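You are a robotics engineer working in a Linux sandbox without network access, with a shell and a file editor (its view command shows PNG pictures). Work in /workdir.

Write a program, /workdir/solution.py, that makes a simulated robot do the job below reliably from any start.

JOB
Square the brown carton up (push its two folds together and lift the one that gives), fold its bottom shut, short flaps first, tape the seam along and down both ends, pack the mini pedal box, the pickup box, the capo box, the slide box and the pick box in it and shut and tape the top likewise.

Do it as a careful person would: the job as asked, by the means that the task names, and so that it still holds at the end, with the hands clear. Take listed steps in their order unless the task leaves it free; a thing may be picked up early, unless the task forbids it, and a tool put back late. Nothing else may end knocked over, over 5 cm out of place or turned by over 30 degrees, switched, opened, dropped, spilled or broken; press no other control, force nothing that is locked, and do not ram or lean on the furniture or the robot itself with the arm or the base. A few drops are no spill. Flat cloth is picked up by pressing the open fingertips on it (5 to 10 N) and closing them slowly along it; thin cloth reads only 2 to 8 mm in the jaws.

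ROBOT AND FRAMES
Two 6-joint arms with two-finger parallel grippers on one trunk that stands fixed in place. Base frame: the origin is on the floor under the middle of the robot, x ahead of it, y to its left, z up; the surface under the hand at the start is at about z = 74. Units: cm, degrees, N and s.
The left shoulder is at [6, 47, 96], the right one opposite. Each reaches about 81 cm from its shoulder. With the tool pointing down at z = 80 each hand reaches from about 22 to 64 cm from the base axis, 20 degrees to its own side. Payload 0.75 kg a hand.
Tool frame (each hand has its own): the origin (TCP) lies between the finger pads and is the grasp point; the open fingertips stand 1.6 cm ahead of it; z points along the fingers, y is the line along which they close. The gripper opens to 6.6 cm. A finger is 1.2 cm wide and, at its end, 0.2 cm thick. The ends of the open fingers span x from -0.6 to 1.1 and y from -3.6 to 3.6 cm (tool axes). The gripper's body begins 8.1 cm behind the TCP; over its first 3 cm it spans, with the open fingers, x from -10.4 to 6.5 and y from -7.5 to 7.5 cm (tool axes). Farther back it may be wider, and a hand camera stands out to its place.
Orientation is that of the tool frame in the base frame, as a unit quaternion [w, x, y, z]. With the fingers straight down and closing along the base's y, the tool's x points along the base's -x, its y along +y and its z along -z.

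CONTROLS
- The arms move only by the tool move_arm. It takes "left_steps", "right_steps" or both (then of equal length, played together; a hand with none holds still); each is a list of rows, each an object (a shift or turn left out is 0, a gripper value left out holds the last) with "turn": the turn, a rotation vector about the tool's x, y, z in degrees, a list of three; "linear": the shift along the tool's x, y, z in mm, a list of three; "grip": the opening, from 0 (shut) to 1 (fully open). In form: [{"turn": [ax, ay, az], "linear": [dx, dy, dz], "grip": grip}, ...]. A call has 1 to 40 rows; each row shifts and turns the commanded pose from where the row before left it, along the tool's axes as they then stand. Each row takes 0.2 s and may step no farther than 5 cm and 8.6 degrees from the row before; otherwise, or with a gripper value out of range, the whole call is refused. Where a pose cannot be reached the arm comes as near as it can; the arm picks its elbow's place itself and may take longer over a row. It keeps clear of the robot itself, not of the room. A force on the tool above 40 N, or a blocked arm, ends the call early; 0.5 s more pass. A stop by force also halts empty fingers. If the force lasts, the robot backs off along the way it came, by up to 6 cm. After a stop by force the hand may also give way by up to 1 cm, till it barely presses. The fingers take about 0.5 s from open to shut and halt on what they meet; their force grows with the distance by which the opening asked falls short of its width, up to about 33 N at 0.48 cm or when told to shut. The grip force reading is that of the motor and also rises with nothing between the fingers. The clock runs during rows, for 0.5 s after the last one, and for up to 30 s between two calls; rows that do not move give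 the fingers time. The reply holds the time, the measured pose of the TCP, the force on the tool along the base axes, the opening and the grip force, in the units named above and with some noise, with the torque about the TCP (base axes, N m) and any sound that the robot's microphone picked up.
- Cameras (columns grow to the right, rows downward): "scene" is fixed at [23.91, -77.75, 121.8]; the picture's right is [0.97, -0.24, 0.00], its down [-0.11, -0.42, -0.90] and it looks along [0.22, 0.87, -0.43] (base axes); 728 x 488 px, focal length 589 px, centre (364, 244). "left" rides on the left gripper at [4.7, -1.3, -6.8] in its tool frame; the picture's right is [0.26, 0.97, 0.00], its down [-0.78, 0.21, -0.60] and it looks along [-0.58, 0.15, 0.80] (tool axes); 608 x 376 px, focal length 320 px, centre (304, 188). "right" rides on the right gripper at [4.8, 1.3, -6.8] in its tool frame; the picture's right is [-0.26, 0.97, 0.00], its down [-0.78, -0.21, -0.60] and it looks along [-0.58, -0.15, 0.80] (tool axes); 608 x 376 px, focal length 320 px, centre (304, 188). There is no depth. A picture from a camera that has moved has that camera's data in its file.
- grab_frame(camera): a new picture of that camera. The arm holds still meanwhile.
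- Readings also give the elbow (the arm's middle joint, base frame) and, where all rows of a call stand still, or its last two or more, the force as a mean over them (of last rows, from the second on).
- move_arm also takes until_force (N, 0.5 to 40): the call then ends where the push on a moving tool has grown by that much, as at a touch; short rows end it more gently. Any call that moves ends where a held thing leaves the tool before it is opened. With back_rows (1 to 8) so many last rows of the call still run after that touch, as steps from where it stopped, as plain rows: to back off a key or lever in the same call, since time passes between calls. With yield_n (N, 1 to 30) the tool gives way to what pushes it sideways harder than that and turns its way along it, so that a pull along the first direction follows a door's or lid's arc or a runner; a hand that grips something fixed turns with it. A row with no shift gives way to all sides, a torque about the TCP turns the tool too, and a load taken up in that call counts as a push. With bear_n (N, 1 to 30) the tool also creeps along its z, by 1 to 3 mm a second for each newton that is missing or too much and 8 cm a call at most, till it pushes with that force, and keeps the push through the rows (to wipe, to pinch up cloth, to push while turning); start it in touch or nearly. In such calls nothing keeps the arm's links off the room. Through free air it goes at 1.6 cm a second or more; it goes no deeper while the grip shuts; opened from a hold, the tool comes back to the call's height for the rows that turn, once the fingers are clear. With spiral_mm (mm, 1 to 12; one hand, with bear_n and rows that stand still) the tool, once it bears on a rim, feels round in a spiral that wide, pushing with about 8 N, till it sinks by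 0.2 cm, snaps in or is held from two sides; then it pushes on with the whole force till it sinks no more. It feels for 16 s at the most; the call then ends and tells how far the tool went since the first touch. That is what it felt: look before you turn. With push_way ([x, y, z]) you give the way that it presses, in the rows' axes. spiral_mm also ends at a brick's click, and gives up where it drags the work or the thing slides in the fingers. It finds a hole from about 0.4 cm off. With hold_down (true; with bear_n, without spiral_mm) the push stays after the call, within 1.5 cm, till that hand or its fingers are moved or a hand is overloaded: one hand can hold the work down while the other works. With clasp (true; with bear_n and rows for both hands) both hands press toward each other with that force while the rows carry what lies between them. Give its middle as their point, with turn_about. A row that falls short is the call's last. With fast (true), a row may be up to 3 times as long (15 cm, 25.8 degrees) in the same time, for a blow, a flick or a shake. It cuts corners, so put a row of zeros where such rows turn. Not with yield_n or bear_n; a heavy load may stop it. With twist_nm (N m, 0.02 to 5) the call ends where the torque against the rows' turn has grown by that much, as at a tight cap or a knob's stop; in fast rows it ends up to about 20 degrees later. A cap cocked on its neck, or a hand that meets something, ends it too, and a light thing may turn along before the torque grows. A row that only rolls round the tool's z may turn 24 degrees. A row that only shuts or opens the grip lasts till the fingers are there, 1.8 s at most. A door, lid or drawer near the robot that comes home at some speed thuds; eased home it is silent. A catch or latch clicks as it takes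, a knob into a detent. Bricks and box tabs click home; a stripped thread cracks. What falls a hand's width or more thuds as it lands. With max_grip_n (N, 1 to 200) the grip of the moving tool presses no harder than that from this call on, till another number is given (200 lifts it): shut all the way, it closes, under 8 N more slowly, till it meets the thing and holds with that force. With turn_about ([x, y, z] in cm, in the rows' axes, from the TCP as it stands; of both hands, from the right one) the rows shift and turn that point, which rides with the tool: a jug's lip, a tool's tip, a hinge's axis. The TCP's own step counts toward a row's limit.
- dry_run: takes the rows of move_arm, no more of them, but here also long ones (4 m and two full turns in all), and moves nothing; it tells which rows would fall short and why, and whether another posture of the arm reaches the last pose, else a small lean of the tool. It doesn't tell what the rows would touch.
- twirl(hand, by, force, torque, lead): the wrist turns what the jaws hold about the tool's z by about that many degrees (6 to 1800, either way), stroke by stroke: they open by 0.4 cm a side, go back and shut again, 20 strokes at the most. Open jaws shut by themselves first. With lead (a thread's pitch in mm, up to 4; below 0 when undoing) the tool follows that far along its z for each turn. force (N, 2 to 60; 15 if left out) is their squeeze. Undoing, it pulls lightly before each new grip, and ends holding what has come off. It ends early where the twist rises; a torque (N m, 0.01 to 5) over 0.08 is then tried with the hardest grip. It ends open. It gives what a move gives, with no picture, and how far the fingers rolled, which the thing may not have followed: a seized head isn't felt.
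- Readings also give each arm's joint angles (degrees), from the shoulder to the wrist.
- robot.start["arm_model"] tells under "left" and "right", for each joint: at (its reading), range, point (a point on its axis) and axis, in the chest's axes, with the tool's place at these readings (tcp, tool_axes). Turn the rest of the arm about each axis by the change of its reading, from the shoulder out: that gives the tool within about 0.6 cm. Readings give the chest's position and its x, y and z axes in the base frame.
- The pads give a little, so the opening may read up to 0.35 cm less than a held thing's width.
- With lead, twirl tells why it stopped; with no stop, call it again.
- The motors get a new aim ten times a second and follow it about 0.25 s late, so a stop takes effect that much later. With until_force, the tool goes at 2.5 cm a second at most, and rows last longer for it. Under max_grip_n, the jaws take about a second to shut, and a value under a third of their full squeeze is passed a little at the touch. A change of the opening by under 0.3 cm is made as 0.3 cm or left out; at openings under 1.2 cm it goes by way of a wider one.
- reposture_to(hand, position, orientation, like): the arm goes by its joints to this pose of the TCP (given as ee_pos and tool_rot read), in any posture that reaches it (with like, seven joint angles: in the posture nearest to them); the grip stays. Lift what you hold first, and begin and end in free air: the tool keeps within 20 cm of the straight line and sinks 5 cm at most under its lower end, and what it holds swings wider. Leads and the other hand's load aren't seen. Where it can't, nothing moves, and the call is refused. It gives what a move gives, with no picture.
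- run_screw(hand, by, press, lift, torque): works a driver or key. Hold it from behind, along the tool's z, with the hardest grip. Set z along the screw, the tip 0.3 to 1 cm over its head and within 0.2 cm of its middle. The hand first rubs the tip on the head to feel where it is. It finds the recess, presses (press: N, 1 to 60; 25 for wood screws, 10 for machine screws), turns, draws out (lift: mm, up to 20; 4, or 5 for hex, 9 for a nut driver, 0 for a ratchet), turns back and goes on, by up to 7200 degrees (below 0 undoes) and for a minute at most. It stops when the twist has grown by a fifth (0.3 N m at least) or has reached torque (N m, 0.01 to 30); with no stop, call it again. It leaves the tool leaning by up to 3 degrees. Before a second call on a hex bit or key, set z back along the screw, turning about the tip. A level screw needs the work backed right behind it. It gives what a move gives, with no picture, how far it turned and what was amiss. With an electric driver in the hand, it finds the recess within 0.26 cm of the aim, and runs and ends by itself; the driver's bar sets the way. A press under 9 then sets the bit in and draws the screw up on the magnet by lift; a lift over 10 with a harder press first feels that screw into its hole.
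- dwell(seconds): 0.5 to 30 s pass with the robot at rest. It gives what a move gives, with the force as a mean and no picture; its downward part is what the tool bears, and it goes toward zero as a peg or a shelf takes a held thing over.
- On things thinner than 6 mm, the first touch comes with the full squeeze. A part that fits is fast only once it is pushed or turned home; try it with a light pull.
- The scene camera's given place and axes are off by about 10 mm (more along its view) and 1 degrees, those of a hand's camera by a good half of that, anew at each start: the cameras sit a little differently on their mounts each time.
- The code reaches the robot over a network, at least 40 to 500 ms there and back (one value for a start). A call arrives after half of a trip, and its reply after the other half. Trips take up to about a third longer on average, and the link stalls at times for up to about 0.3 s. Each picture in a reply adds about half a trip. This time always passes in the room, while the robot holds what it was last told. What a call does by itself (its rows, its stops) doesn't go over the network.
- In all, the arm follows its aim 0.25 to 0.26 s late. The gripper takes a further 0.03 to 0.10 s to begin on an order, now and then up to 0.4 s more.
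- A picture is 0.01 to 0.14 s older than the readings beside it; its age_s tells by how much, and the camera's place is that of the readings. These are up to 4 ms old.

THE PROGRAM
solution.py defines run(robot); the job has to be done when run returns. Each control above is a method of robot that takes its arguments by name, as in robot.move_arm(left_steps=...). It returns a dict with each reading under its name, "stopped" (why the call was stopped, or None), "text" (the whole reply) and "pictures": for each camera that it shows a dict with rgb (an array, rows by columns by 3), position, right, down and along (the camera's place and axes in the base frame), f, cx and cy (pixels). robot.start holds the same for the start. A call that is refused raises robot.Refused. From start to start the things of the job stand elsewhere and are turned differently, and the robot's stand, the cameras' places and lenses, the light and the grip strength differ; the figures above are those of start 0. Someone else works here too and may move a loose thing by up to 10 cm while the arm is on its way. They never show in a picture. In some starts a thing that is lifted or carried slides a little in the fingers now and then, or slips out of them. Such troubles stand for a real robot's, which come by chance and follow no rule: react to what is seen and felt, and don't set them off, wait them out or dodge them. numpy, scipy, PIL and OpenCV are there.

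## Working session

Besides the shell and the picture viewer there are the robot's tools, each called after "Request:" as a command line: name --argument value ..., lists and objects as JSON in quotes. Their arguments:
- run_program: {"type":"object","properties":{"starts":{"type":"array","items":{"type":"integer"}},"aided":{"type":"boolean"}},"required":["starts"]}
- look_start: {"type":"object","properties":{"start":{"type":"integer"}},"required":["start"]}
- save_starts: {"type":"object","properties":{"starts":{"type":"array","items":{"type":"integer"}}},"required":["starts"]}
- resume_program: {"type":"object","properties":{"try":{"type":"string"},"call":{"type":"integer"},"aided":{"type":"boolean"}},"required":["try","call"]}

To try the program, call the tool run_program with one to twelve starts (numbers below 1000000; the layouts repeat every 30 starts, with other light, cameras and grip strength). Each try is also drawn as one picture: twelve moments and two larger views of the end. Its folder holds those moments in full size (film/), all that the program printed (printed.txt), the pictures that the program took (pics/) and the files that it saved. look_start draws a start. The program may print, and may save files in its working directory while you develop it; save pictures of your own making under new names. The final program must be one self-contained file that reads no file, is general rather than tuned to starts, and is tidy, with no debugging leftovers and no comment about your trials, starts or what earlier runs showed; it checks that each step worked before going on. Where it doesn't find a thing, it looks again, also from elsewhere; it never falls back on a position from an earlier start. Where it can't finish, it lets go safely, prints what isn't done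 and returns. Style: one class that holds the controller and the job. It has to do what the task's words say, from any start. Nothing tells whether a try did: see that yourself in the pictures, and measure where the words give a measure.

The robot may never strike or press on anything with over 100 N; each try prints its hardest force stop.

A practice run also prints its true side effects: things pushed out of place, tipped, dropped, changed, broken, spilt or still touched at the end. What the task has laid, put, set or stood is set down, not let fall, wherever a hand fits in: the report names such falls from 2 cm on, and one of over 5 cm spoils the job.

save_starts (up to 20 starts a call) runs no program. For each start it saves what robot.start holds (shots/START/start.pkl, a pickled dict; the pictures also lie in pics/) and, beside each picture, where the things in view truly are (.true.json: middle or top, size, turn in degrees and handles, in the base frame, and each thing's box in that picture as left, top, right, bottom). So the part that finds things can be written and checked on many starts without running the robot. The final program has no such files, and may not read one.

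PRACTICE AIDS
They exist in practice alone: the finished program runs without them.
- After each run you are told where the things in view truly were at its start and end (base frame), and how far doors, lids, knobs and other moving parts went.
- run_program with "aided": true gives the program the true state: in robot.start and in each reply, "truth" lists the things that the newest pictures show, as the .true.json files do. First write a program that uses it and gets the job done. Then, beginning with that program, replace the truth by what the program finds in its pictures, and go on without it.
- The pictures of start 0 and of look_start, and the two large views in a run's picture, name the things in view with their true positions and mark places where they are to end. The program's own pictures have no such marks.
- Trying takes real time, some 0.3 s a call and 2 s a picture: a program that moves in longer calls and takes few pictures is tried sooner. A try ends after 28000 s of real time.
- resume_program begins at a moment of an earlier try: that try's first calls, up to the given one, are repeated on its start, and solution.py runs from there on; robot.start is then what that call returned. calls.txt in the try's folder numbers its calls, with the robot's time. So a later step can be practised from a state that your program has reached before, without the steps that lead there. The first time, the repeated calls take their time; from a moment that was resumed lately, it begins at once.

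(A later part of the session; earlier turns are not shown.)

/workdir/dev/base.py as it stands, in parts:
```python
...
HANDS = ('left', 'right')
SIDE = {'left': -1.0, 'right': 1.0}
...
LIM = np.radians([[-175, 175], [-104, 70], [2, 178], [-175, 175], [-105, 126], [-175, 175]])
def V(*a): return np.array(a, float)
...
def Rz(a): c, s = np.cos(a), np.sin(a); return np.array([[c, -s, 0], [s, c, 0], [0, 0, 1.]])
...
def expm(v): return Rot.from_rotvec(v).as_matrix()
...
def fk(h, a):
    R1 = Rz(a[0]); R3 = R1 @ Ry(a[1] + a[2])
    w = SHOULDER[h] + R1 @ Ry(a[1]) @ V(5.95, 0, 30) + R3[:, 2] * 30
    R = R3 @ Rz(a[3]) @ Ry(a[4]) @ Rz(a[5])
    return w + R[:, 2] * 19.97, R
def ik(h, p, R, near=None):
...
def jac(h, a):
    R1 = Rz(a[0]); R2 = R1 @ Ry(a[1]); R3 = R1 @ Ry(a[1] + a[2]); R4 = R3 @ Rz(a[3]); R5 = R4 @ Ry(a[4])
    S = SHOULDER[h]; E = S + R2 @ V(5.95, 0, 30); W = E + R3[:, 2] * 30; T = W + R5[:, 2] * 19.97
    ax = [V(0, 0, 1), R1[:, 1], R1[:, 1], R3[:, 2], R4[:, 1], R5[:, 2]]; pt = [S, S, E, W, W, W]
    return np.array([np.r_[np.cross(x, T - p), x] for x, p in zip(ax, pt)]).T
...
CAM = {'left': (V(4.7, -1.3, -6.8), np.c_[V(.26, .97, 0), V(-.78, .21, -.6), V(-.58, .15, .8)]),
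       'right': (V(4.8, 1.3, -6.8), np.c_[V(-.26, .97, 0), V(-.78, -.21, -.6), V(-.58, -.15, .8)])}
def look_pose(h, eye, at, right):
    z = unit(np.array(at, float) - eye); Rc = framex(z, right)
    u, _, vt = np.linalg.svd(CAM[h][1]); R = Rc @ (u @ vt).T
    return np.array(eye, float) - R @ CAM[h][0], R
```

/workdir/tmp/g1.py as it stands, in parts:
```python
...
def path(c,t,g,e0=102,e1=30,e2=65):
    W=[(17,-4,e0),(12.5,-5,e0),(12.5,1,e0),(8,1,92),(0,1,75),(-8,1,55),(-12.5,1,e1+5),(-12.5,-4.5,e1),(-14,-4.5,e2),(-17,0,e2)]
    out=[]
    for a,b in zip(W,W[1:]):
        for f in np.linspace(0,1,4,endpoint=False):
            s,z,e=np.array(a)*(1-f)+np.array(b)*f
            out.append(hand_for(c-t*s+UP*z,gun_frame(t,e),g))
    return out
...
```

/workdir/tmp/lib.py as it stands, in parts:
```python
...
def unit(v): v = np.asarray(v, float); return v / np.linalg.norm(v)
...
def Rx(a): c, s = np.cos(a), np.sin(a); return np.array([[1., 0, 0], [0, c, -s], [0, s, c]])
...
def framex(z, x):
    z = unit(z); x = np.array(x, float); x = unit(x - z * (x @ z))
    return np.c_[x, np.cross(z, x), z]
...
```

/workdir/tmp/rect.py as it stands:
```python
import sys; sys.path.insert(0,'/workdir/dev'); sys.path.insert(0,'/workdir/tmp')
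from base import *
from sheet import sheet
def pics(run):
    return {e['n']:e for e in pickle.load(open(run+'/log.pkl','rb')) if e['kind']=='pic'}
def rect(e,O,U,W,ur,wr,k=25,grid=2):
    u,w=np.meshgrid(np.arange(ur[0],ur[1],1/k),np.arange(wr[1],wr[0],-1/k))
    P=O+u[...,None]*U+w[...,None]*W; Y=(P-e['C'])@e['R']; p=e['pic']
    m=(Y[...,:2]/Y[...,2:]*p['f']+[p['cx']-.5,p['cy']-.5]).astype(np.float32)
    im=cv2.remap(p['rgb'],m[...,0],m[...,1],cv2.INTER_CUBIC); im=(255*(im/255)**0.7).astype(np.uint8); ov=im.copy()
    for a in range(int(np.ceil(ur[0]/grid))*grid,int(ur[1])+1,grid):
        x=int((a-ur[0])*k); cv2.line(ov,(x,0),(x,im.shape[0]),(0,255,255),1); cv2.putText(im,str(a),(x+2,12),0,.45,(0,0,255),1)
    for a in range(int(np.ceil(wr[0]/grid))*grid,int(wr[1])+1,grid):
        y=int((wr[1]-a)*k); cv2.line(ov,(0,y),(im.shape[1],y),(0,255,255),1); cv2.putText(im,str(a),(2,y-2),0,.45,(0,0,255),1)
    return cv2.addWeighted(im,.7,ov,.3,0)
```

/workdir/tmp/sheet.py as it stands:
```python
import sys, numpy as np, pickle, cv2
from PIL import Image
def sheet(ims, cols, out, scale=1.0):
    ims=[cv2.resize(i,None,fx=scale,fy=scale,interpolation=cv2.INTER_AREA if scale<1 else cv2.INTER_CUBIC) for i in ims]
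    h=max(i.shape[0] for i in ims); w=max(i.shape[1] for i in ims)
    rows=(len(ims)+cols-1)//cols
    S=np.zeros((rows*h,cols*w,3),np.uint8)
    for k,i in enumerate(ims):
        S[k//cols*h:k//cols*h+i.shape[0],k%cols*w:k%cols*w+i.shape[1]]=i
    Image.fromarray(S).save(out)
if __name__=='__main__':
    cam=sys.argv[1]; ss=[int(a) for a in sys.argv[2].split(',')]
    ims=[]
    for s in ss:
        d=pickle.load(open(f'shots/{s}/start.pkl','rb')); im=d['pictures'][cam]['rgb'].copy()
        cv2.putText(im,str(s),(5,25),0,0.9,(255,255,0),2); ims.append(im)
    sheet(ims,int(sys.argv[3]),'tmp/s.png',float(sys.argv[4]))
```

View /workdir/tmp/s.png

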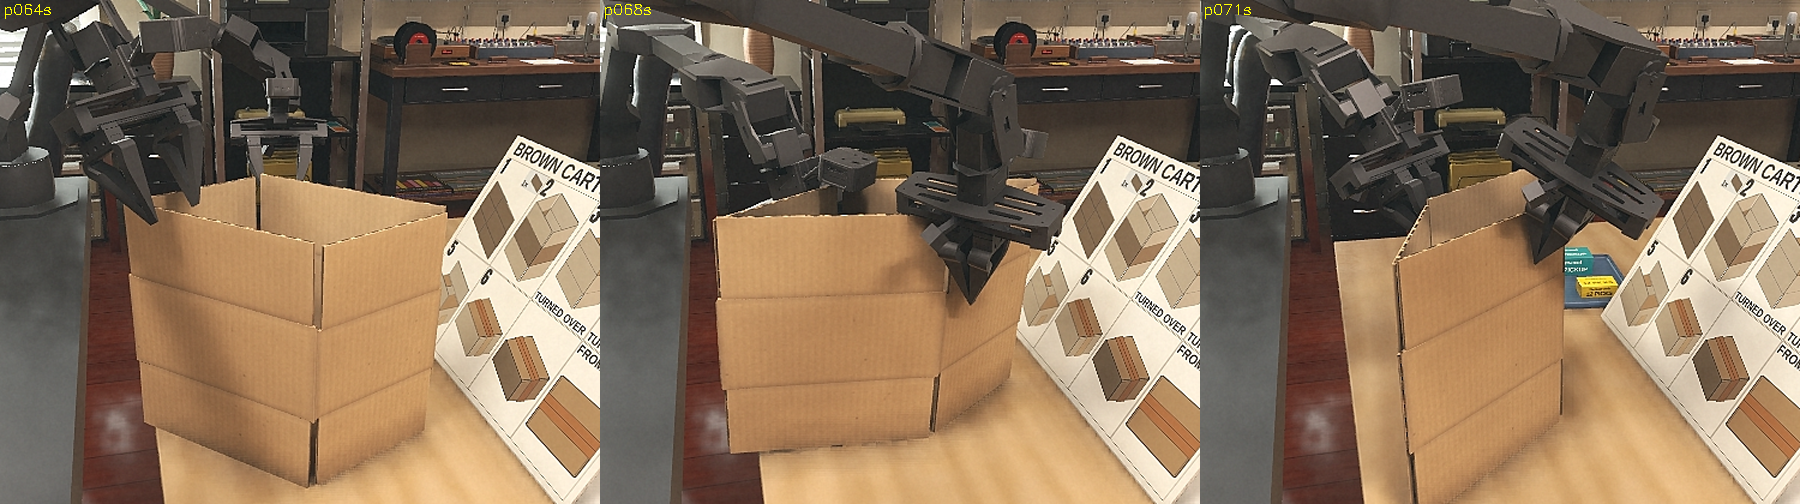

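```bash
cd /workdir
for r in 007 008 012 013 014 015 016 017 018 019 020; do echo "== $r"; sed -n '/^def exp/,$p' runs/${r}_start0/solution.py | wc -l; cut -c1-170 runs/${r}_start0/printed.txt | head -24; done
```

```text
== 007
226
#1 l [45.7  7.  83.5] err [ 0.1 -0.1  0. ] rot [ 0.2 -0.1 -0.3] F [-12   8   3] w 4.61 q [-35  41  78 -40  49  89]
#1 r [ 39.8 -35.1  85.6] err [-0.   0.3  0.1] rot [ 0.7 -0.1  0.2] F [0 0 3] w 4.61 q [  9  10 122  27  44 -96]
#2 l [45.6  6.5 76. ] err [ 0.2 -0.1  0. ] rot [-0.2 -0.1 -0.4] F [-10   8   5] w 4.61 q [-36  50  77 -46  43  96]
#2 r [ 39.8 -35.1  76. ] err [0.2 0.4 0.5] rot [ 0.7 -0.6  0.5] F [-5  0 12] w 4.56 q [   9   24  124   40   30 -112]
   carton [43.8, -6.6, 74.2] yaw -98.0 tilt 0 walls [2.0, 178.0, 2.0] bot [0.0, -0.0, 0.0, 0.0] top [0.0, -0.0, 0.0, 0.0]
#5 l [45.5  5.2 76. ] err [0.4 0.2 0. ] rot [-0.2 -0.4 -0. ] F [-12  12   7] w 4.62 q [-36  51  75 -45  43  94]
#5 r [ 40.  -33.5  76. ] err [ 0.3 -0.   0.1] rot [ 0.9 -0.6 -0.4] F [-9 -9  6] w 4.61 q [  11   25  123   40   29 -110]
   carton [44.1, -6.2, 74.2] yaw -99.0 tilt 0 walls [2.0, 178.0, 2.0] bot [0.0, -0.0, 0.0, 0.0] top [0.0, -0.0, 0.0, 0.0]
#7 r [ 40.  -33.3  78.3] err [-0.2 -0.1 -0.2] rot [0.2 0.5 0.4] F [ 6 -3 -8] w 4.61 q [  10   22  124   43   33 -113]
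   carton [44.2, -6.1, 74.8] yaw -98.0 tilt 3 walls [2.0, 178.0, 2.0] bot [0.0, -0.0, 0.0, 0.0] top [0.0, -0.0, 0.0, 0.0]
#9 r [ 40.2 -32.3  82.2] err [-0.  -0.6 -0.2] rot [-0.   0.1  0.4] F [ 3 -9 -5] w 4.61 q [   8   17  124   46   40 -116]
   carton [44.7, -5.8, 75.9] yaw -98.0 tilt 9 walls [2.0, 178.0, 2.0] bot [0.0, -0.0, 0.0, 0.0] top [0.0, -0.0, 0.0, 0.0]
#11 r [ 40.7 -28.4  87.5] err [ 0.4 -0.4  0.4] rot [ 0.3 -1.   0.2] F [-4 -4 -4] w 4.61 q [  10   12  122   55   46 -117]
   carton [44.8, -6.0, 74.6] yaw -98.0 tilt 2 walls [45.6, 134.4, 45.6] bot [0.0, -0.0, 0.0, 0.0] top [0.0, -0.0, 0.0, 0.0]
#13 r [ 41.6 -22.6  90.5] err [ 0.1 -0.1  0.4] rot [ 0.6 -0.3  0.1] F [-9 -5  2] w 4.61 q [  15   13  119   68   48 -120]
   carton [44.4, -6.8, 74.2] yaw -98.0 tilt 0 walls [76.1, 103.9, 76.2] bot [0.0, -0.0, 0.0, 0.0] top [0.0, -0.0, 0.0, 0.0]
#15 r [ 42.1 -18.7  90.9] err [ 0.7 -1.3  0.3] rot [-0.2 -0.8 -0.7] F [-14 -24   9] w 4.63 q [  18   16  117   77   48 -125]
   carton [45.4, -6.1, 74.2] yaw -99.0 tilt 0 walls [83.6, 96.4, 83.6] bot [0.0, -0.0, 0.0, 0.0] top [0.0, -0.0, 0.0, 0.0]
#19 r [ 40.6 -29.2  87.7] err [0.  0.2 0.3] rot [ 1.  -0.2  0.2] F [3 1 4] w 4.61 q [   3   17  126   75   57 -139]
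   carton [44.4, -7.0, 74.2] yaw -98.0 tilt 0 walls [49.3, 130.7, 49.3] bot [0.0, -0.0, 0.0, 0.0] top [0.0, -0.0, 0.0, 0.0]
   carton [44.3, -7.0, 74.2] yaw -99.0 tilt 0 walls [48.8, 131.2, 48.8] bot [0.0, -0.0, 0.0, 0.0] top [0.0, -0.0, 0.0, 0.0]
== 008
225
resumed from /workdir/runs/007_start0/states.pkl 13
#14 l [45.7  7.  77.5] err [-0.1  0.1 -0.8] rot [ 0.7  0.6 -0.4] F [11 -8 -6] w 4.61 q [-35  49  78 -45  44  95]
   carton [44.6, -4.9, 74.5] yaw -98.0 tilt 2 walls [68.0, 112.0, 68.0] bot [0.0, -0.0, 0.0, 0.0] top [0.0, -0.0, 0.0, 0.0]
#16 l [47.2 17.9 91.5] err [-0.1 -0.1 -0.7] rot [ 0.5  1.1 -0.1] F [ 0 -1 -6] w 4.61 q [-23  28  86 -38  61  94]
   carton [45.0, -2.2, 74.2] yaw -99.0 tilt 0 walls [19.8, 160.2, 19.8] bot [0.0, -0.0, 0.0, 0.0] top [0.0, -0.0, 0.0, 0.0]
#18 r [ 42.1 -18.5  90.2] err [0.1 0.1 0.3] rot [ 0.4 -0.2  0.1] F [-8 -4  2] w 4.61 q [  22   16  115   70   44 -116]
   carton [45.0, -2.2, 74.2] yaw -99.0 tilt 0 walls [19.8, 160.2, 19.8] bot [0.0, -0.0, 0.0, 0.0] top [0.0, -0.0, 0.0, 0.0]
#20 r [ 42.7 -14.7  89.7] err [0.2 0.  0.3] rot [ 0.6 -0.2 -0.2] F [-8 -6  3] w 4.61 q [  27   20  110   71   41 -113]
   carton [45.0, -2.2, 74.2] yaw -99.0 tilt 0 walls [19.8, 160.2, 19.8] bot [0.0, -0.0, 0.0, 0.0] top [0.0, -0.0, 0.0, 0.0]
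#22 r [ 43.2 -11.1  88.2] err [0.1 0.  0.4] rot [ 0.4 -0.1 -0.2] F [-8 -8  3] w 4.61 q [  31   24  106   73   38 -112]
   carton [45.0, -2.2, 74.2] yaw -99.0 tilt 0 walls [19.8, 160.2, 19.8] bot [0.0, -0.0, 0.0, 0.0] top [0.0, -0.0, 0.0, 0.0]
#24 r [43.6 -8.  85.8] err [0.2 0.1 0.4] rot [ 0.4 -0.4 -0.1] F [-8 -7  4] w 4.61 q [  34   30  101   76   35 -113]
   carton [45.0, -2.2, 74.2] yaw -99.0 tilt 0 walls [19.8, 160.2, 19.8] bot [0.0, -0.0, 0.0, 0.0] top [0.0, -0.0, 0.0, 0.0]
#26 r [ 41.6 -22.1  95.4] err [-0.   0.1  0.1] rot [0.6 0.2 0.3] F [10  4 -4] w 4.61 q [  16    8  116   62   51 -108]
   carton [45.0, -2.2, 74.2] yaw -99.0 tilt 0 walls [19.8, 160.2, 19.8] bot [0.0, -0.0, 0.0, 0.0] top [0.0, -0.0, 0.0, 0.0]
#28 r [ 40.3 -31.4  97.7] err [-0.1  0.1  0. ] rot [ 0.9 -0.2  0.5] F [12  2 -2] w 4.61 q [   1    1  120   56   64 -114]
   carton [45.0, -2.2, 74.2] yaw -99.0 tilt 0 walls [19.8, 160.2, 19.8] bot [0.0, -0.0, 0.0, 0.0] top [0.0, -0.0, 0.0, 0.0]
   carton [45.0, -2.2, 74.2] yaw -99.0 tilt 0 walls [19.8, 160.2, 19.8] bot [0.0, -0.0, 0.0, 0.0] top [0.0, -0.0, 0.0, 0.0]
== 012
260
resumed from /workdir/runs/009_start0/states.pkl 45
[46.21 -3.01 82.2 ] [-0.14 -0.99  0.  ] [ 0.99 -0.14 -0.  ] [-0.03 -0.19  0.98]
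#47 l [25.9 -1.3 80.4] err [ 2.3 -0.  -2.7] rot [ 0.9 -0.5  0.2] F [  3 -12  -8] w 4.61 q [ -81   46   89 -112  -54   61]
#47 r [ 41.6 -23.5  96.8] err [ 0.   0.  -2.5] rot [0.6 0.  0.1] F [ 0  0 -8] w 4.61 q [  16    7  116   56   50 -104]
    ["left hand out of reach, approached as far as the arm can: row 3 (row 3: the arm would meet the robot's body; short by 0.8 cm and 0.0 degrees)"]
[46.21 -3.01 82.2 ] [-0.14 -0.99  0.  ] [ 0.99 -0.14 -0.  ] [-0.03 -0.19  0.98]
   carton [46.5, -1.1, 74.2] yaw -98.0 tilt 0 walls [78.8, 101.2, 78.8] bot [0.1, -0.0, -0.1, 0.0] top [None, -0.0, 0.1, 0.0]
#49 l [30.6  9.  87.9] err [-0.4 -5.6 -6.6] rot [-5.   1.1 -0.5] F [  2 -10  -8] w 4.0 q [ -78   38   99 -111  -55   66]
#49 r [ 27.6 -12.4  87.9] err [ 8.4 -5.9  3.5] rot [-6.3 -4.2 48.8] F [2 1 5] w 4.0 q [  44    0  139  174   10 -174]
    ['right hand out of reach, approached as far as the arm can: row 6 (row 6: joint 4, 6 at its end (1 is at the shoulder); short by 0.5 cm and 1.0 degrees)']
#50 l [37.6  9.1 82.2] err [-0.5 -6.9 -5.7] rot [-6.4  1.1 -0.3] F [-6 10  8] w 4.0 q [ -70   48   90 -106  -49   65]
#50 r [ 34.6 -12.3  82.2] err [ 6.  -1.6  2.8] rot [-6.8 -3.1 49.1] F [-6 -7  4] w 3.98 q [  44   19  126  176   16 -176]
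   carton [48.3, 0.7, 74.2] yaw -97.0 tilt 0 walls [81.1, 98.9, 81.1] bot [0.1, 0.6, 0.0, 7.0] top [None, -0.0, 0.1, 0.0]
#52 l [37.6  9.1 82.2] err [-0.4 -7.2 -5.7] rot [-6.5  1.  -1. ] F [-3  4  6] w 0.0 q [ -70   48   90 -105  -48   65]
#52 r [ 34.6 -12.3  82.2] err [ 6.  -1.4  2.6] rot [-6.7 -3.2 49.6] F [-7 -6  4] w 0.0 q [  44   20  126  174   16 -175]
   carton [48.3, 0.7, 74.2] yaw -97.0 tilt 0 walls [80.5, 99.5, 80.5] bot [0.1, 0.6, 0.0, 6.6] top [None, -0.0, 0.1, 0.0]
#54 l [37.6  9.1 85.2] err [-0.5 -6.4 -8.5] rot [ 2.2  0.2 -0.5] F [  3 -12  -6] w 0.0 q [ -70   46   93 -103  -46   61]
#54 r [ 34.6 -12.3  85.2] err [ 5.7 -1.5 -0.7] rot [ 3.7  1.8 49.8] F [-1 -2 -8] w 0.0 q [  44   20  126  174   14 -175]
    ['right hand out of reach, approached as far as the arm can: row 1 (row 1: joint 4, 6 at its end (1 is at the shoulder); short by 1.1 cm and 3.0 degrees)']
   carton [48.3, 0.7, 74.2] yaw -97.0 tilt 0 walls [85.4, 94.6, 85.4] bot [0.1, 0.6, 0.5, 5.3] top [None, -0.0, -0.6, 0.0]
Traceback (most recent call last):
  File "solution.py", line 218, in run
    try: exp(d)
         ~~~^^^
== 013
263
left hand would fall short: row 8, 9, 10, 11, 12, 13, 14, 15, 16, 17, 18, 19, 20 (row 8: the arm would meet the robot's body; short by 2.0 cm and 0.0 degrees; no clear po
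50 [26. 20. 80.] wrist [11. 20. 93.] the arm would meet the robot's body
50 20 88 every row is in reach
50 20 96 every row is in reach
50 20 104 every row is in reach
50 [26. 10. 80.] wrist [11. 10. 93.] the arm would meet the robot's body
50 10 88 every row is in reach
50 10 96 every row is in reach
50 10 104 every row is in reach
50 [26.  0. 80.] wrist [11.  0. 93.] the arm would meet the robot's body
50 0 88 every row is in reach
50 0 96 every row is in reach
50 0 104 every row is in reach
50 [ 40. -10.  80.] wrist [ 25. -10.  93.] joint 2 at its end (1 is at the shoulder
50 [ 40. -10.  88.] wrist [ 25. -10. 101.] the arm would meet the other arm
50 [ 40. -10.  96.] wrist [ 25. -10. 109.] the arm would meet the other arm
50 [ 40. -10. 104.] wrist [ 25. -10. 117.] the arm would meet the other arm
0 [18. 20. 80.] wrist [ 18.  20. 100.] the arm would meet the robot's body
0 20 88 every row is in reach
0 20 96 every row is in reach
0 20 104 every row is in reach
0 [18. 10. 80.] wrist [ 18.  10. 100.] the arm would meet the robot's body
0 10 88 every row is in reach
0 10 96 every row is in reach
== 014
278
#1 l [43.7  6.8 83.5] err [-0.   0.1 -0.1] rot [ 0.6  0.5 -0.2] F [-11   7   3] w 4.61 q [-37  38  83 -42  47  89]
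#1 r [ 38.6 -31.2  84.6] err [0.1 0.2 0.4] rot [0.1 0.3 0.1] F [2 0 5] w 6.59 q [ 19  11 121  18  42  10]
#2 l [43.6  6.3 75.9] err [-0.   0.1 -0.1] rot [ 0.3  0.2 -0.3] F [-9  7  5] w 4.61 q [-37  48  83 -48  40  98]
#2 r [ 38.6 -31.   76.6] err [-0.   0.2  0.5] rot [0.4 0.2 0.1] F [ 2 -1  5] w 6.59 q [ 19  23 123  27  29  -1]
   carton [43.8, -6.6, 74.2] yaw -98.0 tilt 0 walls [2.0, 178.0, 2.0] bot [0.0, -0.0, 0.0, 0.0] top [0.0, None, 0.0, 0.0]
#4 l [43.5  5.5 75.9] err [ 0.2  0.3 -0.1] rot [ 0.4 -0.1  0.1] F [-10  11   6] w 4.61 q [-38  48  82 -47  40  96]
#4 r [ 38.8 -29.6  76.6] err [ 0.1 -0.3  0.4] rot [-0.1  0.2 -0.3] F [-9 -9  5] w 6.59 q [ 21  24 122  26  29   2]
   carton [44.0, -6.3, 74.2] yaw -98.0 tilt 0 walls [2.0, 178.0, 2.0] bot [0.0, -0.0, 0.0, 0.0] top [0.0, None, 0.0, 0.0]
#6 r [ 39.  -28.4  80.2] err [-0.1 -1.1 -0.2] rot [-1.   1.   0.5] F [ -3 -14  -9] w 6.61 q [ 20  19 122  29  34   0]
   carton [44.3, -5.9, 75.0] yaw -99.0 tilt 4 walls [2.0, 178.0, 2.0] bot [0.0, -0.0, 0.0, 0.0] top [0.0, -0.0, 0.0, 0.0]
STOPPED stopped in row 8 (right hand): the force on the tool passed its limit at 40 N (the readings are from after the stop); the commanded pose is now the measured one
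#8 r [ 39.8 -22.8  85.8] err [ 1.2 -5.  -1. ] rot [-5.5 -0.5 -1.1] F [ 3 -1  0] w 6.59 q [ 17  14 120  41  38 -10]
    ['stops so far: 1, the hardest at 40 N', 'stopped in row 8 (right hand): the force on the tool passed its limit at 40 N (the readings are from after the stop); the co
   carton [46.0, -4.1, 76.2] yaw -98.0 tilt 11 walls [2.1, 178.0, 2.1] bot [0.0, -0.0, 0.0, 0.0] top [0.0, -0.0, 0.0, 0.0]
#10 r [ 40.4 -18.5  88.5] err [-0.1  0.1 -0. ] rot [0.  0.1 0.1] F [-7 -6  2] w 6.59 q [ 26  15 116  58  39 -14]
    ['stops so far: 1, the hardest at 40 N']
   carton [46.0, -4.4, 74.2] yaw -98.0 tilt 0 walls [2.0, 178.0, 2.0] bot [0.0, -0.0, 0.0, 0.3] top [0.0, -0.0, 0.0, 0.0]
#12 l [44.3 11.4 82.9] err [ 1.7  2.3 -0.1] rot [ 0.8 -0.8  1.1] F [11 -7 -6] w 4.61 q [-29  36  90 -43  47  98]
    ['stops so far: 1, the hardest at 40 N']
#13 l [45.7 21.3 92.9] err [1.5 2.3 0.3] rot [ 0.7 -1.   0.7] F [ 0 -1 -7] w 4.61 q [-16  21  92 -37  63  99]
    ['stops so far: 1, the hardest at 40 N']
   carton [46.0, -4.4, 74.2] yaw -98.0 tilt 0 walls [2.0, 178.0, 2.0] bot [0.0, -0.0, 0.0, 0.3] top [0.0, -0.0, 0.0, 0.3]
#15 r [ 41.3 -11.5  88.5] err [-0.1  0.1 -0.1] rot [ 0.2  0.1 -0.1] F [-9 -7  0] w 6.59 q [ 36  22 102  39  38  13]
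    ['stops so far: 1, the hardest at 40 N']
== 015
283
A tip z 0.92 left z -0.23
   26.4 [-0.2 -0.1] F [-9, 0] (0, 2.0)
   26 [-0.2 -0.2] F [-8, 0] (0, 2.0)
   25.5 [-0.2 -0.1] F [-8, 2] (0, 2.0)
   25 [-0.2 -0.1] F [-8, 1] (0, 2.0)
   24.5 [-0.2 -0.1] F [-6, 1] (0, 2.0)
   24 [-0.2  0. ] F [-6, 1] (0, 2.0)
   23.5 [-0.2 -0. ] F [-6, 1] (0, 2.0)
   after (0, 2.0)
B tip z -0.02 left z -0.22
   26.4 [-0.3 -0. ] F [-9, 2] (5, 2.0)
   26 [-0.3  0.3] F [-9, 5] (5, 2.0)
   25.5 [-0.3  0.8] F [-8, 9] (5, 2.0)
   25 [-0.4  1.1] F [-10, 14] (6, 2.0)
   24.5 [-0.6  1.4] F [-10, 16] (6, 2.0)
   24 [-0.8  1.6] F [-11, 20] (6, 2.0)
   23.5 [-0.9  2. ] F [-12, 22] (7, 2.0)
   after (0, 2.0)
== 016
290
-0.5 -0.24 -0.12 [9.4, 6.3]
-1 -0.25 -0.15 [16.2, 21.1]
-1.5 -0.25 -0.18 [22.3, 34.4]
A tip z 1.24 left z 0.02
   26 [-0.4 -0.1] F [-10, 0] (0, 2.0)
   25 [-0.3 -0.1] F [-8, 3] (0, 2.0)
   24 [-0.3 -0.1] F [-8, 6] (0, 2.0)
   23.5 [-0.3 -0.2] F [-8, 1] (0, 2.0)
   after (0, 2.0)
-0.5 -0.12 -0.12 [11.9, 9.1]
-1 -0.16 -0.15 [18.9, 20.9]
-1.5 -0.16 -0.18 [21.0, 33.4]
C tip z 1.26 left z 0.03
   26 [-0.3 -0.1] F [-11, 1] (0, 2.0)
   25 [-0.3 -0.2] F [-9, 3] (0, 2.0)
   24 [-0.3 -0.2] F [-9, 6] (0, 2.0)
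   23.5 [-0.3 -0.2] F [-8, 2] (0, 2.0)
   after (0, 2.0)
== 017
275
#4 l [44.5  5.6 75.3] err [0.3 0.4 0.1] rot [0.5 0.4 0.4] F [-12  15   6] w 4.58 q [ -44   53   65  -11   54 -118]
#4 r [ 39.  -33.5  75.6] err [0.1 0.1 0.3] rot [ 0.3 -0.   0.2] F [-7 -4  5] w 4.61 q [ 15  24 124  29  28 -97]
   26.2 2.5 15 12 [-0.4 -0.2] F [-11, 1] (0, 2.0)
   25.5 2.5 15 12 [-0.4 -0.1] F [-10, 5] (0, 2.0)
   24.7 2.5 15 12 [-0.4 -0.1] F [-9, 4] (0, 2.0)
   24 2.5 15 12 [-0.4 -0.1] F [-9, 5] (0, 2.0)
   24 2.5 22 12 [-0.3 -0.1] F [-9, -1] (0, 2.0)
   24 2.5 30 12 [-0.3 -0.2] F [-8, -1] (0, 2.0)
   24 2.5 8 12 [-0.3 -0.2] F [-5, 5] (0, 2.0)
   24 2.5 15 20 [-0.3 -0.2] F [6, -5] (0, 2.0)
   24 2.5 22 20 [-0.3 -0.2] F [7, -2] (0, 2.0)
   24 6 15 20 [-0.3 -0.1] F [4, 0] (0, 2.0)
   23.5 9 15 20 [-0.3 -0. ] F [5, 0] (0, 2.0)
== 018
275
#4 l [44.5  5.6 75.3] err [0.3 0.4 0.1] rot [0.7 0.4 0.4] F [-12  15   6] w 4.56 q [ -44   53   65  -11   54 -118]
#4 r [ 39.  -33.3  75.3] err [ 0.1 -0.   0.3] rot [-0.1  0.1  0.3] F [-7 -5  5] w 4.61 q [ 15  25 124  28  28 -97]
   25.5 0.3 15 12 [-0.7  0.5] F [-14, 12] (0, 2.0)
   25.5 2.5 15 12 [-0.8  0.4] F [-14, 6] (3, 2.0)
   24.7 2.5 15 12 [-1.   0.9] F [-13, 16] (3, 2.0)
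   24 2.5 15 12 [-1.1  1.4] F [-13, 22] (3, 2.0)
   24 2.5 22 12 [-1.4  1.2] F [-14, 16] (3, 2.0)
   24 2.5 30 12 [-1.4  1.2] F [-13, 17] (3, 2.0)
   24 2.5 8 12 [-1.4  1.3] F [-13, 19] (3, 2.0)
   24 2.5 15 20 [-1.5  1. ] F [-4, 8] (0, 7.8)
== 019
280
   down [-0.1 -0.2] z 0.38 F [-6, 0] 4.7 (2, 2.0, [43.8, -6.7, 74.5])
   squeeze [-0.6  0.3] z 0.3 F [-13, 10] 4.6 (2, 2.0, [44.0, -6.0, 74.5])
   lift [-0.6  0.6] z -0.24 F [-12, 8] -8.4 (1, 2.0, [44.0, -6.0, 75.1])
   28 [-0.6  0.5] z -0.18 F [1, 7] -7.9 (1, 2.0, [44.1, -6.0, 75.2])
   34 [-0.7  0.4] z -0.11 F [-1, 7] -8.7 (1, 2.0, [44.1, -5.9, 75.3])
   40 [-0.7  0.3] z -0.06 F [-5, 5] -8.6 (1, 2.0, [44.1, -5.8, 75.4])
   more [-0.8  1.2] z -0.05 F [-6, 20] 3.0 (1, 2.0, [44.2, -5.8, 75.4])
   34 [-0.8  1.2] z -0.04 F [-11, 19] 2.4 (2, 8.1, [44.2, -5.8, 74.9])
   28 [-1.   0.9] z -0.03 F [-16, 15] 3.2 (1, 8.3, [44.3, -5.6, 74.8])
   22 [-1.1  0.9] z -0.03 F [-17, 16] 2.1 (2, 9.1, [44.3, -5.6, 74.6])
== 020
295
resumed from /workdir/runs/019_start0/states.pkl 17
#18 l [44.5  5.6 75.7] err [ 0.5  0.6 -0. ] rot [ 0.8 -0.1  0.3] F [12 -2  0] w 4.61 q [-36  49  80 -47  41  97]
#19 r [ 39.9 -29.2  83.5] err [-0.1 -0.5 -0.1] rot [-0.6  1.1  0.3] F [ 6 -4 -6] w 3.58 q [ 15  15 122  36  39  -9]
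(2, 26.5, [44.1, -5.6, 74.8], -99.0)
#21 r [ 40.4 -25.1  87.6] err [ 0.6 -0.7  1.2] rot [ 0.2 -1.  -0.5] F [ -7 -14   9] w 3.53 q [ 14  11 121  56  44 -22]
(3, 53.4, [44.5, -5.4, 74.7], -98.0)
#23 r [ 41.  -20.8  89.8] err [ 0.8 -0.   2. ] rot [ 1.2 -1.3 -1. ] F [ -9 -11  18] w 3.4 q [ 21  11 116  58  43 -15]
(3, 75.3, [44.5, -5.4, 74.7], -98.0)
(3, 18.1, [45.8, 2.2, 74.8], -94.0)
#28 r [ 42.2 -12.7  89.5] err [-0.   0.   0.2] rot [ 0.1  0.4 -0. ] F [-10  -7   0] w 3.5 q [ 34  20 101  40  40  11]
(3, 18.1, [45.8, 2.2, 74.8], -94.0)
#30 r [43.  -6.8 86.2] err [-0.2  0.   0.1] rot [-0.1  0.5 -0.2] F [-10  -9   0] w 3.5 q [42 33 83 20 46 35]
(3, 18.1, [45.8, 2.2, 74.8], -94.0)
#32 r [ 41.3 -18.9  91.6] err [-0.2  0.1 -0.1] rot [-0.   0.6  0.7] F [10  6 -4] w 3.5 q [ 24  13 114  56  44 -12]
(3, 18.1, [45.8, 2.2, 74.8], -94.0)
(3, 18.1, [45.8, 2.2, 74.8], -94.0)
#37 l [45.8 10.7 82.7] err [-0.1  0.  -0.1] rot [0.1 0.6 0. ] F [ 0 -1  4] w 6.59 q [-30  38 112  56 -49  24]
#37 r [ 43.7 -25.1  82.7] err [-0.1  0.2  0.5] rot [0.5 0.5 0.3] F [2 0 4] w 6.59 q [ 11  30 131 118  57 146]
#39 l [45.5  5.  78.7] err [ 0.1  0.  -0.1] rot [0.3 0.3 0.2] F [-7  8  7] w 6.59 q [-37  47 102  47 -46  28]
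#39 r [ 44.  -19.3  78.7] err [0.  0.1 0.4] rot [ 0.2  0.3 -0. ] F [-7 -4  8] w 6.59 q [ 21  39 125 131  56 140]
(0, 2.0, [46.1, 1.3, 74.2], -94.0)
(0, 2.0, [46.1, 1.3, 74.2], -94.0)
Traceback (most recent call last):
  File "solution.py", line 234, in run
```

```bash
cd /workdir
python - <<'E'
import pickle,numpy as np
for s in (0,7,18):
    d=pickle.load(open(f'/workdir/shots/{s}/start.pkl','rb'))
    print(s,d['left_ee_pos'],d['right_ee_pos'],d['left_tool_rot'],d['chest position'],[ (k,round(p['f'],1),p['cx'],p['cy'],p['rgb'].shape) for k,p in d['pictures'].items()])
print([j['range'] for j in d['arm_model']['right']['joints']] if 'joints' in d['arm_model']['right'] else d['arm_model']['right'])
print(d['pictures']['left'].keys(), d.keys())
A=np.array([[*pickle.load(open(f'/workdir/shots/{s}/start.pkl','rb'))[h+'_ee_pos']] for s in range(30) for h in ('left','right')]).reshape(30,6); print(A.min(0),A.max(0))
E
cat > tmp/des.py <<'E'
exec(open('dev/base.py').read())
rng=np.random.default_rng(1)
n=260
X=np.r_[np.c_[rng.uniform(0,1,150),rng.uniform(-35,10,150)]@np.array([[18,0,24],[0,1,0]])+[57,0,75], np.c_[rng.uniform(35,60,70),rng.uniform(12,40,70),rng.uniform(75,79,70)], np.c_[rng.uniform(25,55,40),rng.uniform(-50,10,40),np.full(40,74.)]]
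def cam(h,a,y):
    p,R=fk(h,a+np.radians(y[:6])); u,_,vt=np.linalg.svd(CAM[h][1]); return p+R@(CAM[h][0]+y[6:9]), R@expm(np.radians(y[9:12]))@u@vt
def proj(C,R,X): Y=(X-C)@R; return Y[:,:2]/Y[:,2:]*320,Y[:,2]
def cand(h):
    sg=SIDE[h]
    while True:
        eye=V(rng.uniform(22,52),-sg*rng.uniform(-3,52),rng.uniform(98,122)); at=V(rng.uniform(38,66),-sg*rng.uniform(-15,35),76)
        p,R=look_pose(h,eye.round(),at.round(),Rz(np.radians(azm:=rng.integers(-12,13)*10))@V(0,1,0)); a=ik(h,p,R)
        if a is None or (a<LIM[:,0]+.25).any() or (a>LIM[:,1]-.25).any() or a[4]<.45 or a[2]<.6 or p[2]<90 or p[0]>50 or abs(a[3])>1.5 or abs(a[5])>2.2 or -sg*p[1]<2: continue
        return h,np.radians(np.degrees(a).round())
def info(h,a):
    C,R=cam(h,a,np.zeros(12)); uv,z=proj(C,R,X); vis=(z>5)&(abs(uv[:,0])<295)&(uv[:,1]>-180)&(uv[:,1]<90)
    J=np.zeros((n,2,24)); o=0 if h=='left' else 12
    for k in range(12):
        y=np.zeros(12); y[k]=1e-3; J[:,:,o+k]=(proj(*cam(h,a,y),X)[0]-uv)/1e-3
    JX=np.stack([(proj(C,R,X+np.eye(3)[k]*1e-3)[0]-uv)/1e-3 for k in range(3)],2)
    w=vis/1.5**2*0.15
    return np.einsum('n,nia,nib->ab',w,J,J),np.einsum('n,nia,nib->nab',w,J,JX),np.einsum('n,nia,nib->nab',w,JX,JX)
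P0=np.diag(1/np.tile([.4,.4,.4,2,2,2,.5,.5,.5,.5,.5,.5],2)**2)
W=[]
for h in HANDS:
    for _ in range(25):
        while True:
            p=V(rng.uniform(30,50),rng.uniform(-15,30)*-SIDE[h],rng.uniform(76,95)); R=expm(np.r_[rng.normal(0,.35,2),0])@Rz(rng.uniform(-2,2))@np.diag([-1.,1,-1]); a=ik(h,p,R)
            if a is not None and a[4]>.3: break
        J=np.zeros((3,24)); o=0 if h=='left' else 12; J[:,o:o+6]=jac(h,a)[:3]*np.pi/180; W.append(J)
W=np.array(W)
def cost(S):
    U=sum(s[0] for s in S)+P0; B=sum(s[1] for s in S); D=sum(s[2] for s in S)+np.eye(3)*1e-4; D[-40:,2,2]+=1/.5**2
    H=U-np.einsum('nab,nbc,ndc->ad',B,np.linalg.inv(D),B); return np.sqrt(np.einsum('nia,ab,nib->n',W,np.linalg.inv(H),W).mean())
Cn=[cand(h) for h in HANDS for _ in range(150)]; I=[info(*c) for c in Cn]
fixed=[]
for h,eye,at in (('right',(36,-42,120),(41,-42,74)),('right',(34,-14,120),(39,-14,74)),('left',(38,32,120),(45,30,74)),('left',(32,6,118),(40,2,74))):
    a=ik(h,*look_pose(h,V(*eye),V(*at),V(0,-1,0) if 0 else V(0,1,0))); b=ik(h,*look_pose(h,V(*eye),V(*at),V(0,-1,0))); print(h,None if a is None else np.degrees(a).round(),None if b is None else np.degrees(b).round())
    fixed.append((h,np.radians(np.degrees(a).round())))
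F=[info(*c) for c in fixed]; K=6
S=list(rng.choice(150,K))+list(150+rng.choice(150,K))
for it in range(2):
    for k in range(2*K):
        base=[tuple(sum(x[j] for x in F+[I[i] for i in S[:k]+S[k+1:]]) for j in range(3))]
        c=[(cost(base+[I[i]]),i) for i in (range(150) if k<K else range(150,300)) if i not in S or i==S[k]]; S[k]=min(c)[1]
    print(min(c)[0])
for h,a in fixed+[Cn[i] for i in S]:
    C,R=cam(h,a,np.zeros(12)); print(h,np.degrees(a).round().astype(int).tolist(),'tcp',fk(h,a)[0].round(),'eye',C.round(),'at',(C+R[:,2]*(74-C[2])/R[2,2]).round())
E
time python tmp/des.py
```

```text
0 [35.4, 22.25, 102.29] [33.81, -10.33, 98.92] [-0.004, 0.0, 1.0, 0.003] [-0.02, -0.0, 96.0] [('scene', 588.9, 364.0, 244.0, (488, 728, 3)), ('right', 320.1, 304.0, 188.0, (376, 608, 3)), ('left', 320.1, 304.0, 188.0, (376, 608, 3))]
7 [36.26, 20.84, 98.75] [27.96, -7.71, 105.8] [-0.003, 0.001, 1.0, 0.004] [0.0, 0.0, 96.0] [('scene', 670.4, 364.0, 244.0, (488, 728, 3)), ('right', 320.1, 304.0, 188.0, (376, 608, 3)), ('left', 320.1, 304.0, 188.0, (376, 608, 3))]
18 [39.27, 60.94, 93.73] [33.44, -30.64, 105.61] [-0.017, -0.001, 1.0, -0.006] [-0.02, -0.01, 96.01] [('scene', 670.4, 364.0, 244.0, (488, 728, 3)), ('right', 320.1, 304.0, 188.0, (376, 608, 3)), ('left', 320.1, 304.0, 188.0, (376, 608, 3))]
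{'at': [30.93, -7.11, 0.0, 98.86, -0.13, 88.91, 30.78], 'range': [[-175.0, 175.0], [-104.0, 70.0], [0.0, 0.0], [2.0, 178.0], [-175.0, 175.0], [-105.0, 126.0], [-175.0, 175.0]], 'point': [[6.0, -47.0, -4.8], [6.0, -47.0, 0.0], [6.0, -47.0, 0.0], [7.88, -45.87, 30.51], [25.03, -35.6, 29.89], [33.61, -30.46, 29.59], [33.51, -30.54, 19.12]], 'axis': [[0.0, 0.0, 1.0], [-0.514, 0.8578, 0.0], [0.0, 0.0, 0.0], [-0.514, 0.8578, 0.0], [0.8574, 0.5137, -0.0306], [-0.514, 0.8578, -0.0022], [-0.0088, -0.0079, -0.9999]], 'slides': [False, False, False, False, False, False, False], 'tcp': [33.44, -30.62, 9.62], 'tool_axes': [[-1.0, -0.0018, 0.008], [-0.0019, 1.0, -0.0078], [-0.008, -0.0079, -0.9999]]}
dict_keys(['position', 'right', 'down', 'along', 'f', 'cx', 'cy', 'age_s', 'rgb']) dict_keys(['stopped', 'text', 'time_s', 'left_ee_pos', 'left_tool_rot', 'left_wrist_force', 'left_ft_torque', 'left_grip_width', 'left_finger_force', 'left_joint angles', 'left_elbow', 'right_ee_pos', 'right_tool_rot', 'right_wrist_force', 'right_ft_torque', 'right_grip_width', 'right_finger_force', 'right_joint angles', 'right_elbow', 'chest position', 'chest axes', 'pictures', 'arm_model'])
[ 26.63   9.37  93.73  27.11 -30.64  95.03] [ 43.04  74.25 108.    39.81  -1.88 107.35]
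right [  7.  11.  70.   4. 129.  -6.] [  16.  -34.  120.  -13.   53. -175.]
right None [  65.    1.   88.  -40.   74. -124.]AttributeError: 'NoneType' object has no attribute 'degrees'

The above exception was the direct cause of the following exception:

Traceback (most recent call last):
  File "/workdir/tmp/des.py", line 39, in <module>
    fixed.append((h,np.radians(np.degrees(a).round())))
                               ~~~~~~~~~~^^^
TypeError: loop of ufunc does not support argument 0 of type NoneType which has no callable degrees method

real	0m1.941s
user	0m1.275s
sys	0m0.236s
```

```bash
cd /workdir; python - <<'E'
import sys; sys.path.insert(0,'tmp')
from rect import *
L=pickle.load(open('runs/005_start0/log.pkl','rb')); E=[e for e in L if e['kind']=='pic' and e['cam']!='scene']
sheet([E[i]['pic']['rgb'] for i in (3,8,25,30)],2,'tmp/s.png')
E
```

```text
(no output)
```

View /workdir/tmp/s.png

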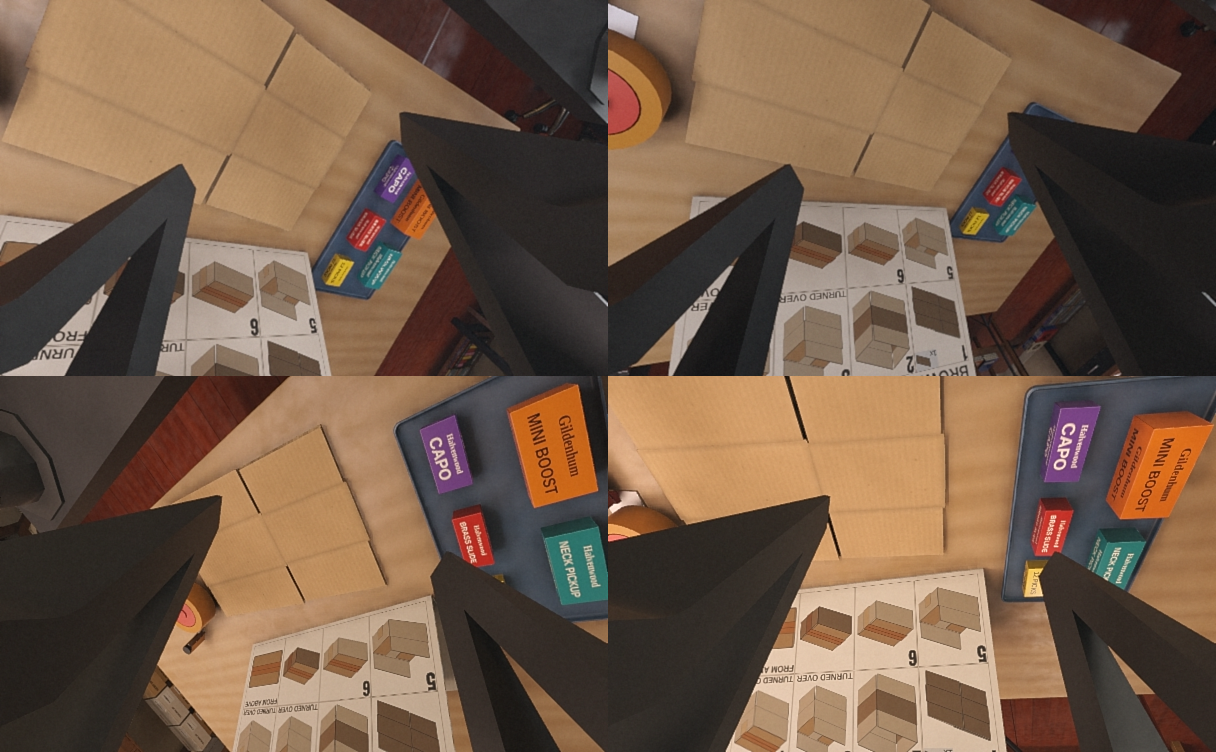

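```bash
cd /workdir; python - <<'E'
s=open('tmp/des.py').read()
s=s.replace("(uv[:,1]>-180)&(uv[:,1]<90)","(abs(uv[:,1])<180)&((uv[:,1]<-55)|(abs(uv[:,0])<95+.3*(uv[:,1]+55)))")
s=s.replace("def cand(h):","""def lp(h,eye,at,azm):
    z=unit(np.array(at,float)-eye); Rc=framex(z,Rz(np.radians(azm))@V(0,1,0))@Rx(np.radians(-16)); u,_,vt=np.linalg.svd(CAM[h][1]); R=Rc@(u@vt).T
    return np.array(eye,float)-R@CAM[h][0],R
def cand(h):""")
s=s.replace("look_pose(h,eye.round(),at.round(),Rz(np.radians(azm:=rng.integers(-12,13)*10))@V(0,1,0))","lp(h,eye,at,rng.integers(-12,13)*10)")
a=s.index("for h,eye,at in (("); b=s.index("F=[info")
s=s[:a]+"""for h,eye,at,azm in (('right',(24,-42,118),(38,-44,74),0),('right',(24,-16,116),(36,-14,74),0),('left',(28,32,118),(45,30,74),0),('left',(24,10,116),(36,2,74),-15)):
    a=ik(h,*lp(h,V(*eye),V(*at),azm)); fixed.append((h,np.radians(np.degrees(a).round())))
"""+s[b:]
s=s.replace("(C+R[:,2]*(74-C[2])/R[2,2]).round()","(C+(r:=R@V(0,-.29,1))*(74-C[2])/r[2]).round()")
open('tmp/des.py','w').write(s)
E
time python tmp/des.py
```

```text
0.06984584855346018
0.06751766057603921
right [13, -21, 102, -2, 103, -1] tcp [ 29. -42. 111.] eye [ 24. -42. 118.] at [ 38. -44.  74.]
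right [52, 6, 77, 5, 98, 37] tcp [ 28. -16. 109.] eye [ 24. -16. 116.] at [ 36. -14.  74.]
left [-28, -10, 91, -2, 97, -13] tcp [ 33.  32. 111.] eye [ 28.  32. 118.] at [45. 30. 74.]
left [-58, 18, 60, -6, 100, -27] tcp [ 28.   8. 109.] eye [ 24.  10. 116.] at [36.  2. 74.]
left [-73, 46, 54, 56, 102, 15] tcp [36.  5. 97.] eye [ 29.   5. 102.] at [68. 15. 74.]
left [7, 44, 78, -60, 106, -24] tcp [49. 35. 92.] eye [50. 41. 99.] at [39.  8. 74.]
left [20, -14, 132, -45, 74, 97] tcp [33. 42. 98.] eye [ 28.  49. 100.] at [49.  6. 74.]
left [-25, -38, 145, -86, 33, -56] tcp [ 29.  24. 109.] eye [ 26.  28. 115.] at [ 59. -17.  74.]
left [-41, 28, 62, -21, 73, -2] tcp [ 43.   6. 102.] eye [ 39.  10. 107.] at [ 52. -13.  74.]
left [-36, 40, 59, -40, 82, 18] tcp [42.  5. 95.] eye [ 40.  11. 100.] at [ 39. -14.  74.]
right [-11, 34, 77, 48, 102, -46] tcp [ 49. -41.  96.] eye [ 46. -48. 100.] at [50. -5. 74.]
right [-53, 2, 155, 66, 95, 2] tcp [ 27. -45.  97.] eye [ 24. -50. 102.] at [54.  2. 74.]
right [68, 4, 116, -48, 35, 10] tcp [31. -9. 96.] eye [ 26. -16.  99.] at [52. 12. 74.]
right [-23, -46, 145, 48, 69, -117] tcp [ 27. -41. 103.] eye [ 23. -48. 104.] at [65. 10. 74.]
right [17, 9, 95, 68, 54, 62] tcp [ 49. -18. 109.] eye [ 47. -22. 116.] at [63. 16. 74.]
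right [47, 40, 48, 5, 90, -59] tcp [42. -6. 96.] eye [ 42. -11. 103.] at [41.  2. 74.]
real	0m11.471s
user	0m10.782s
sys	0m0.085s
```

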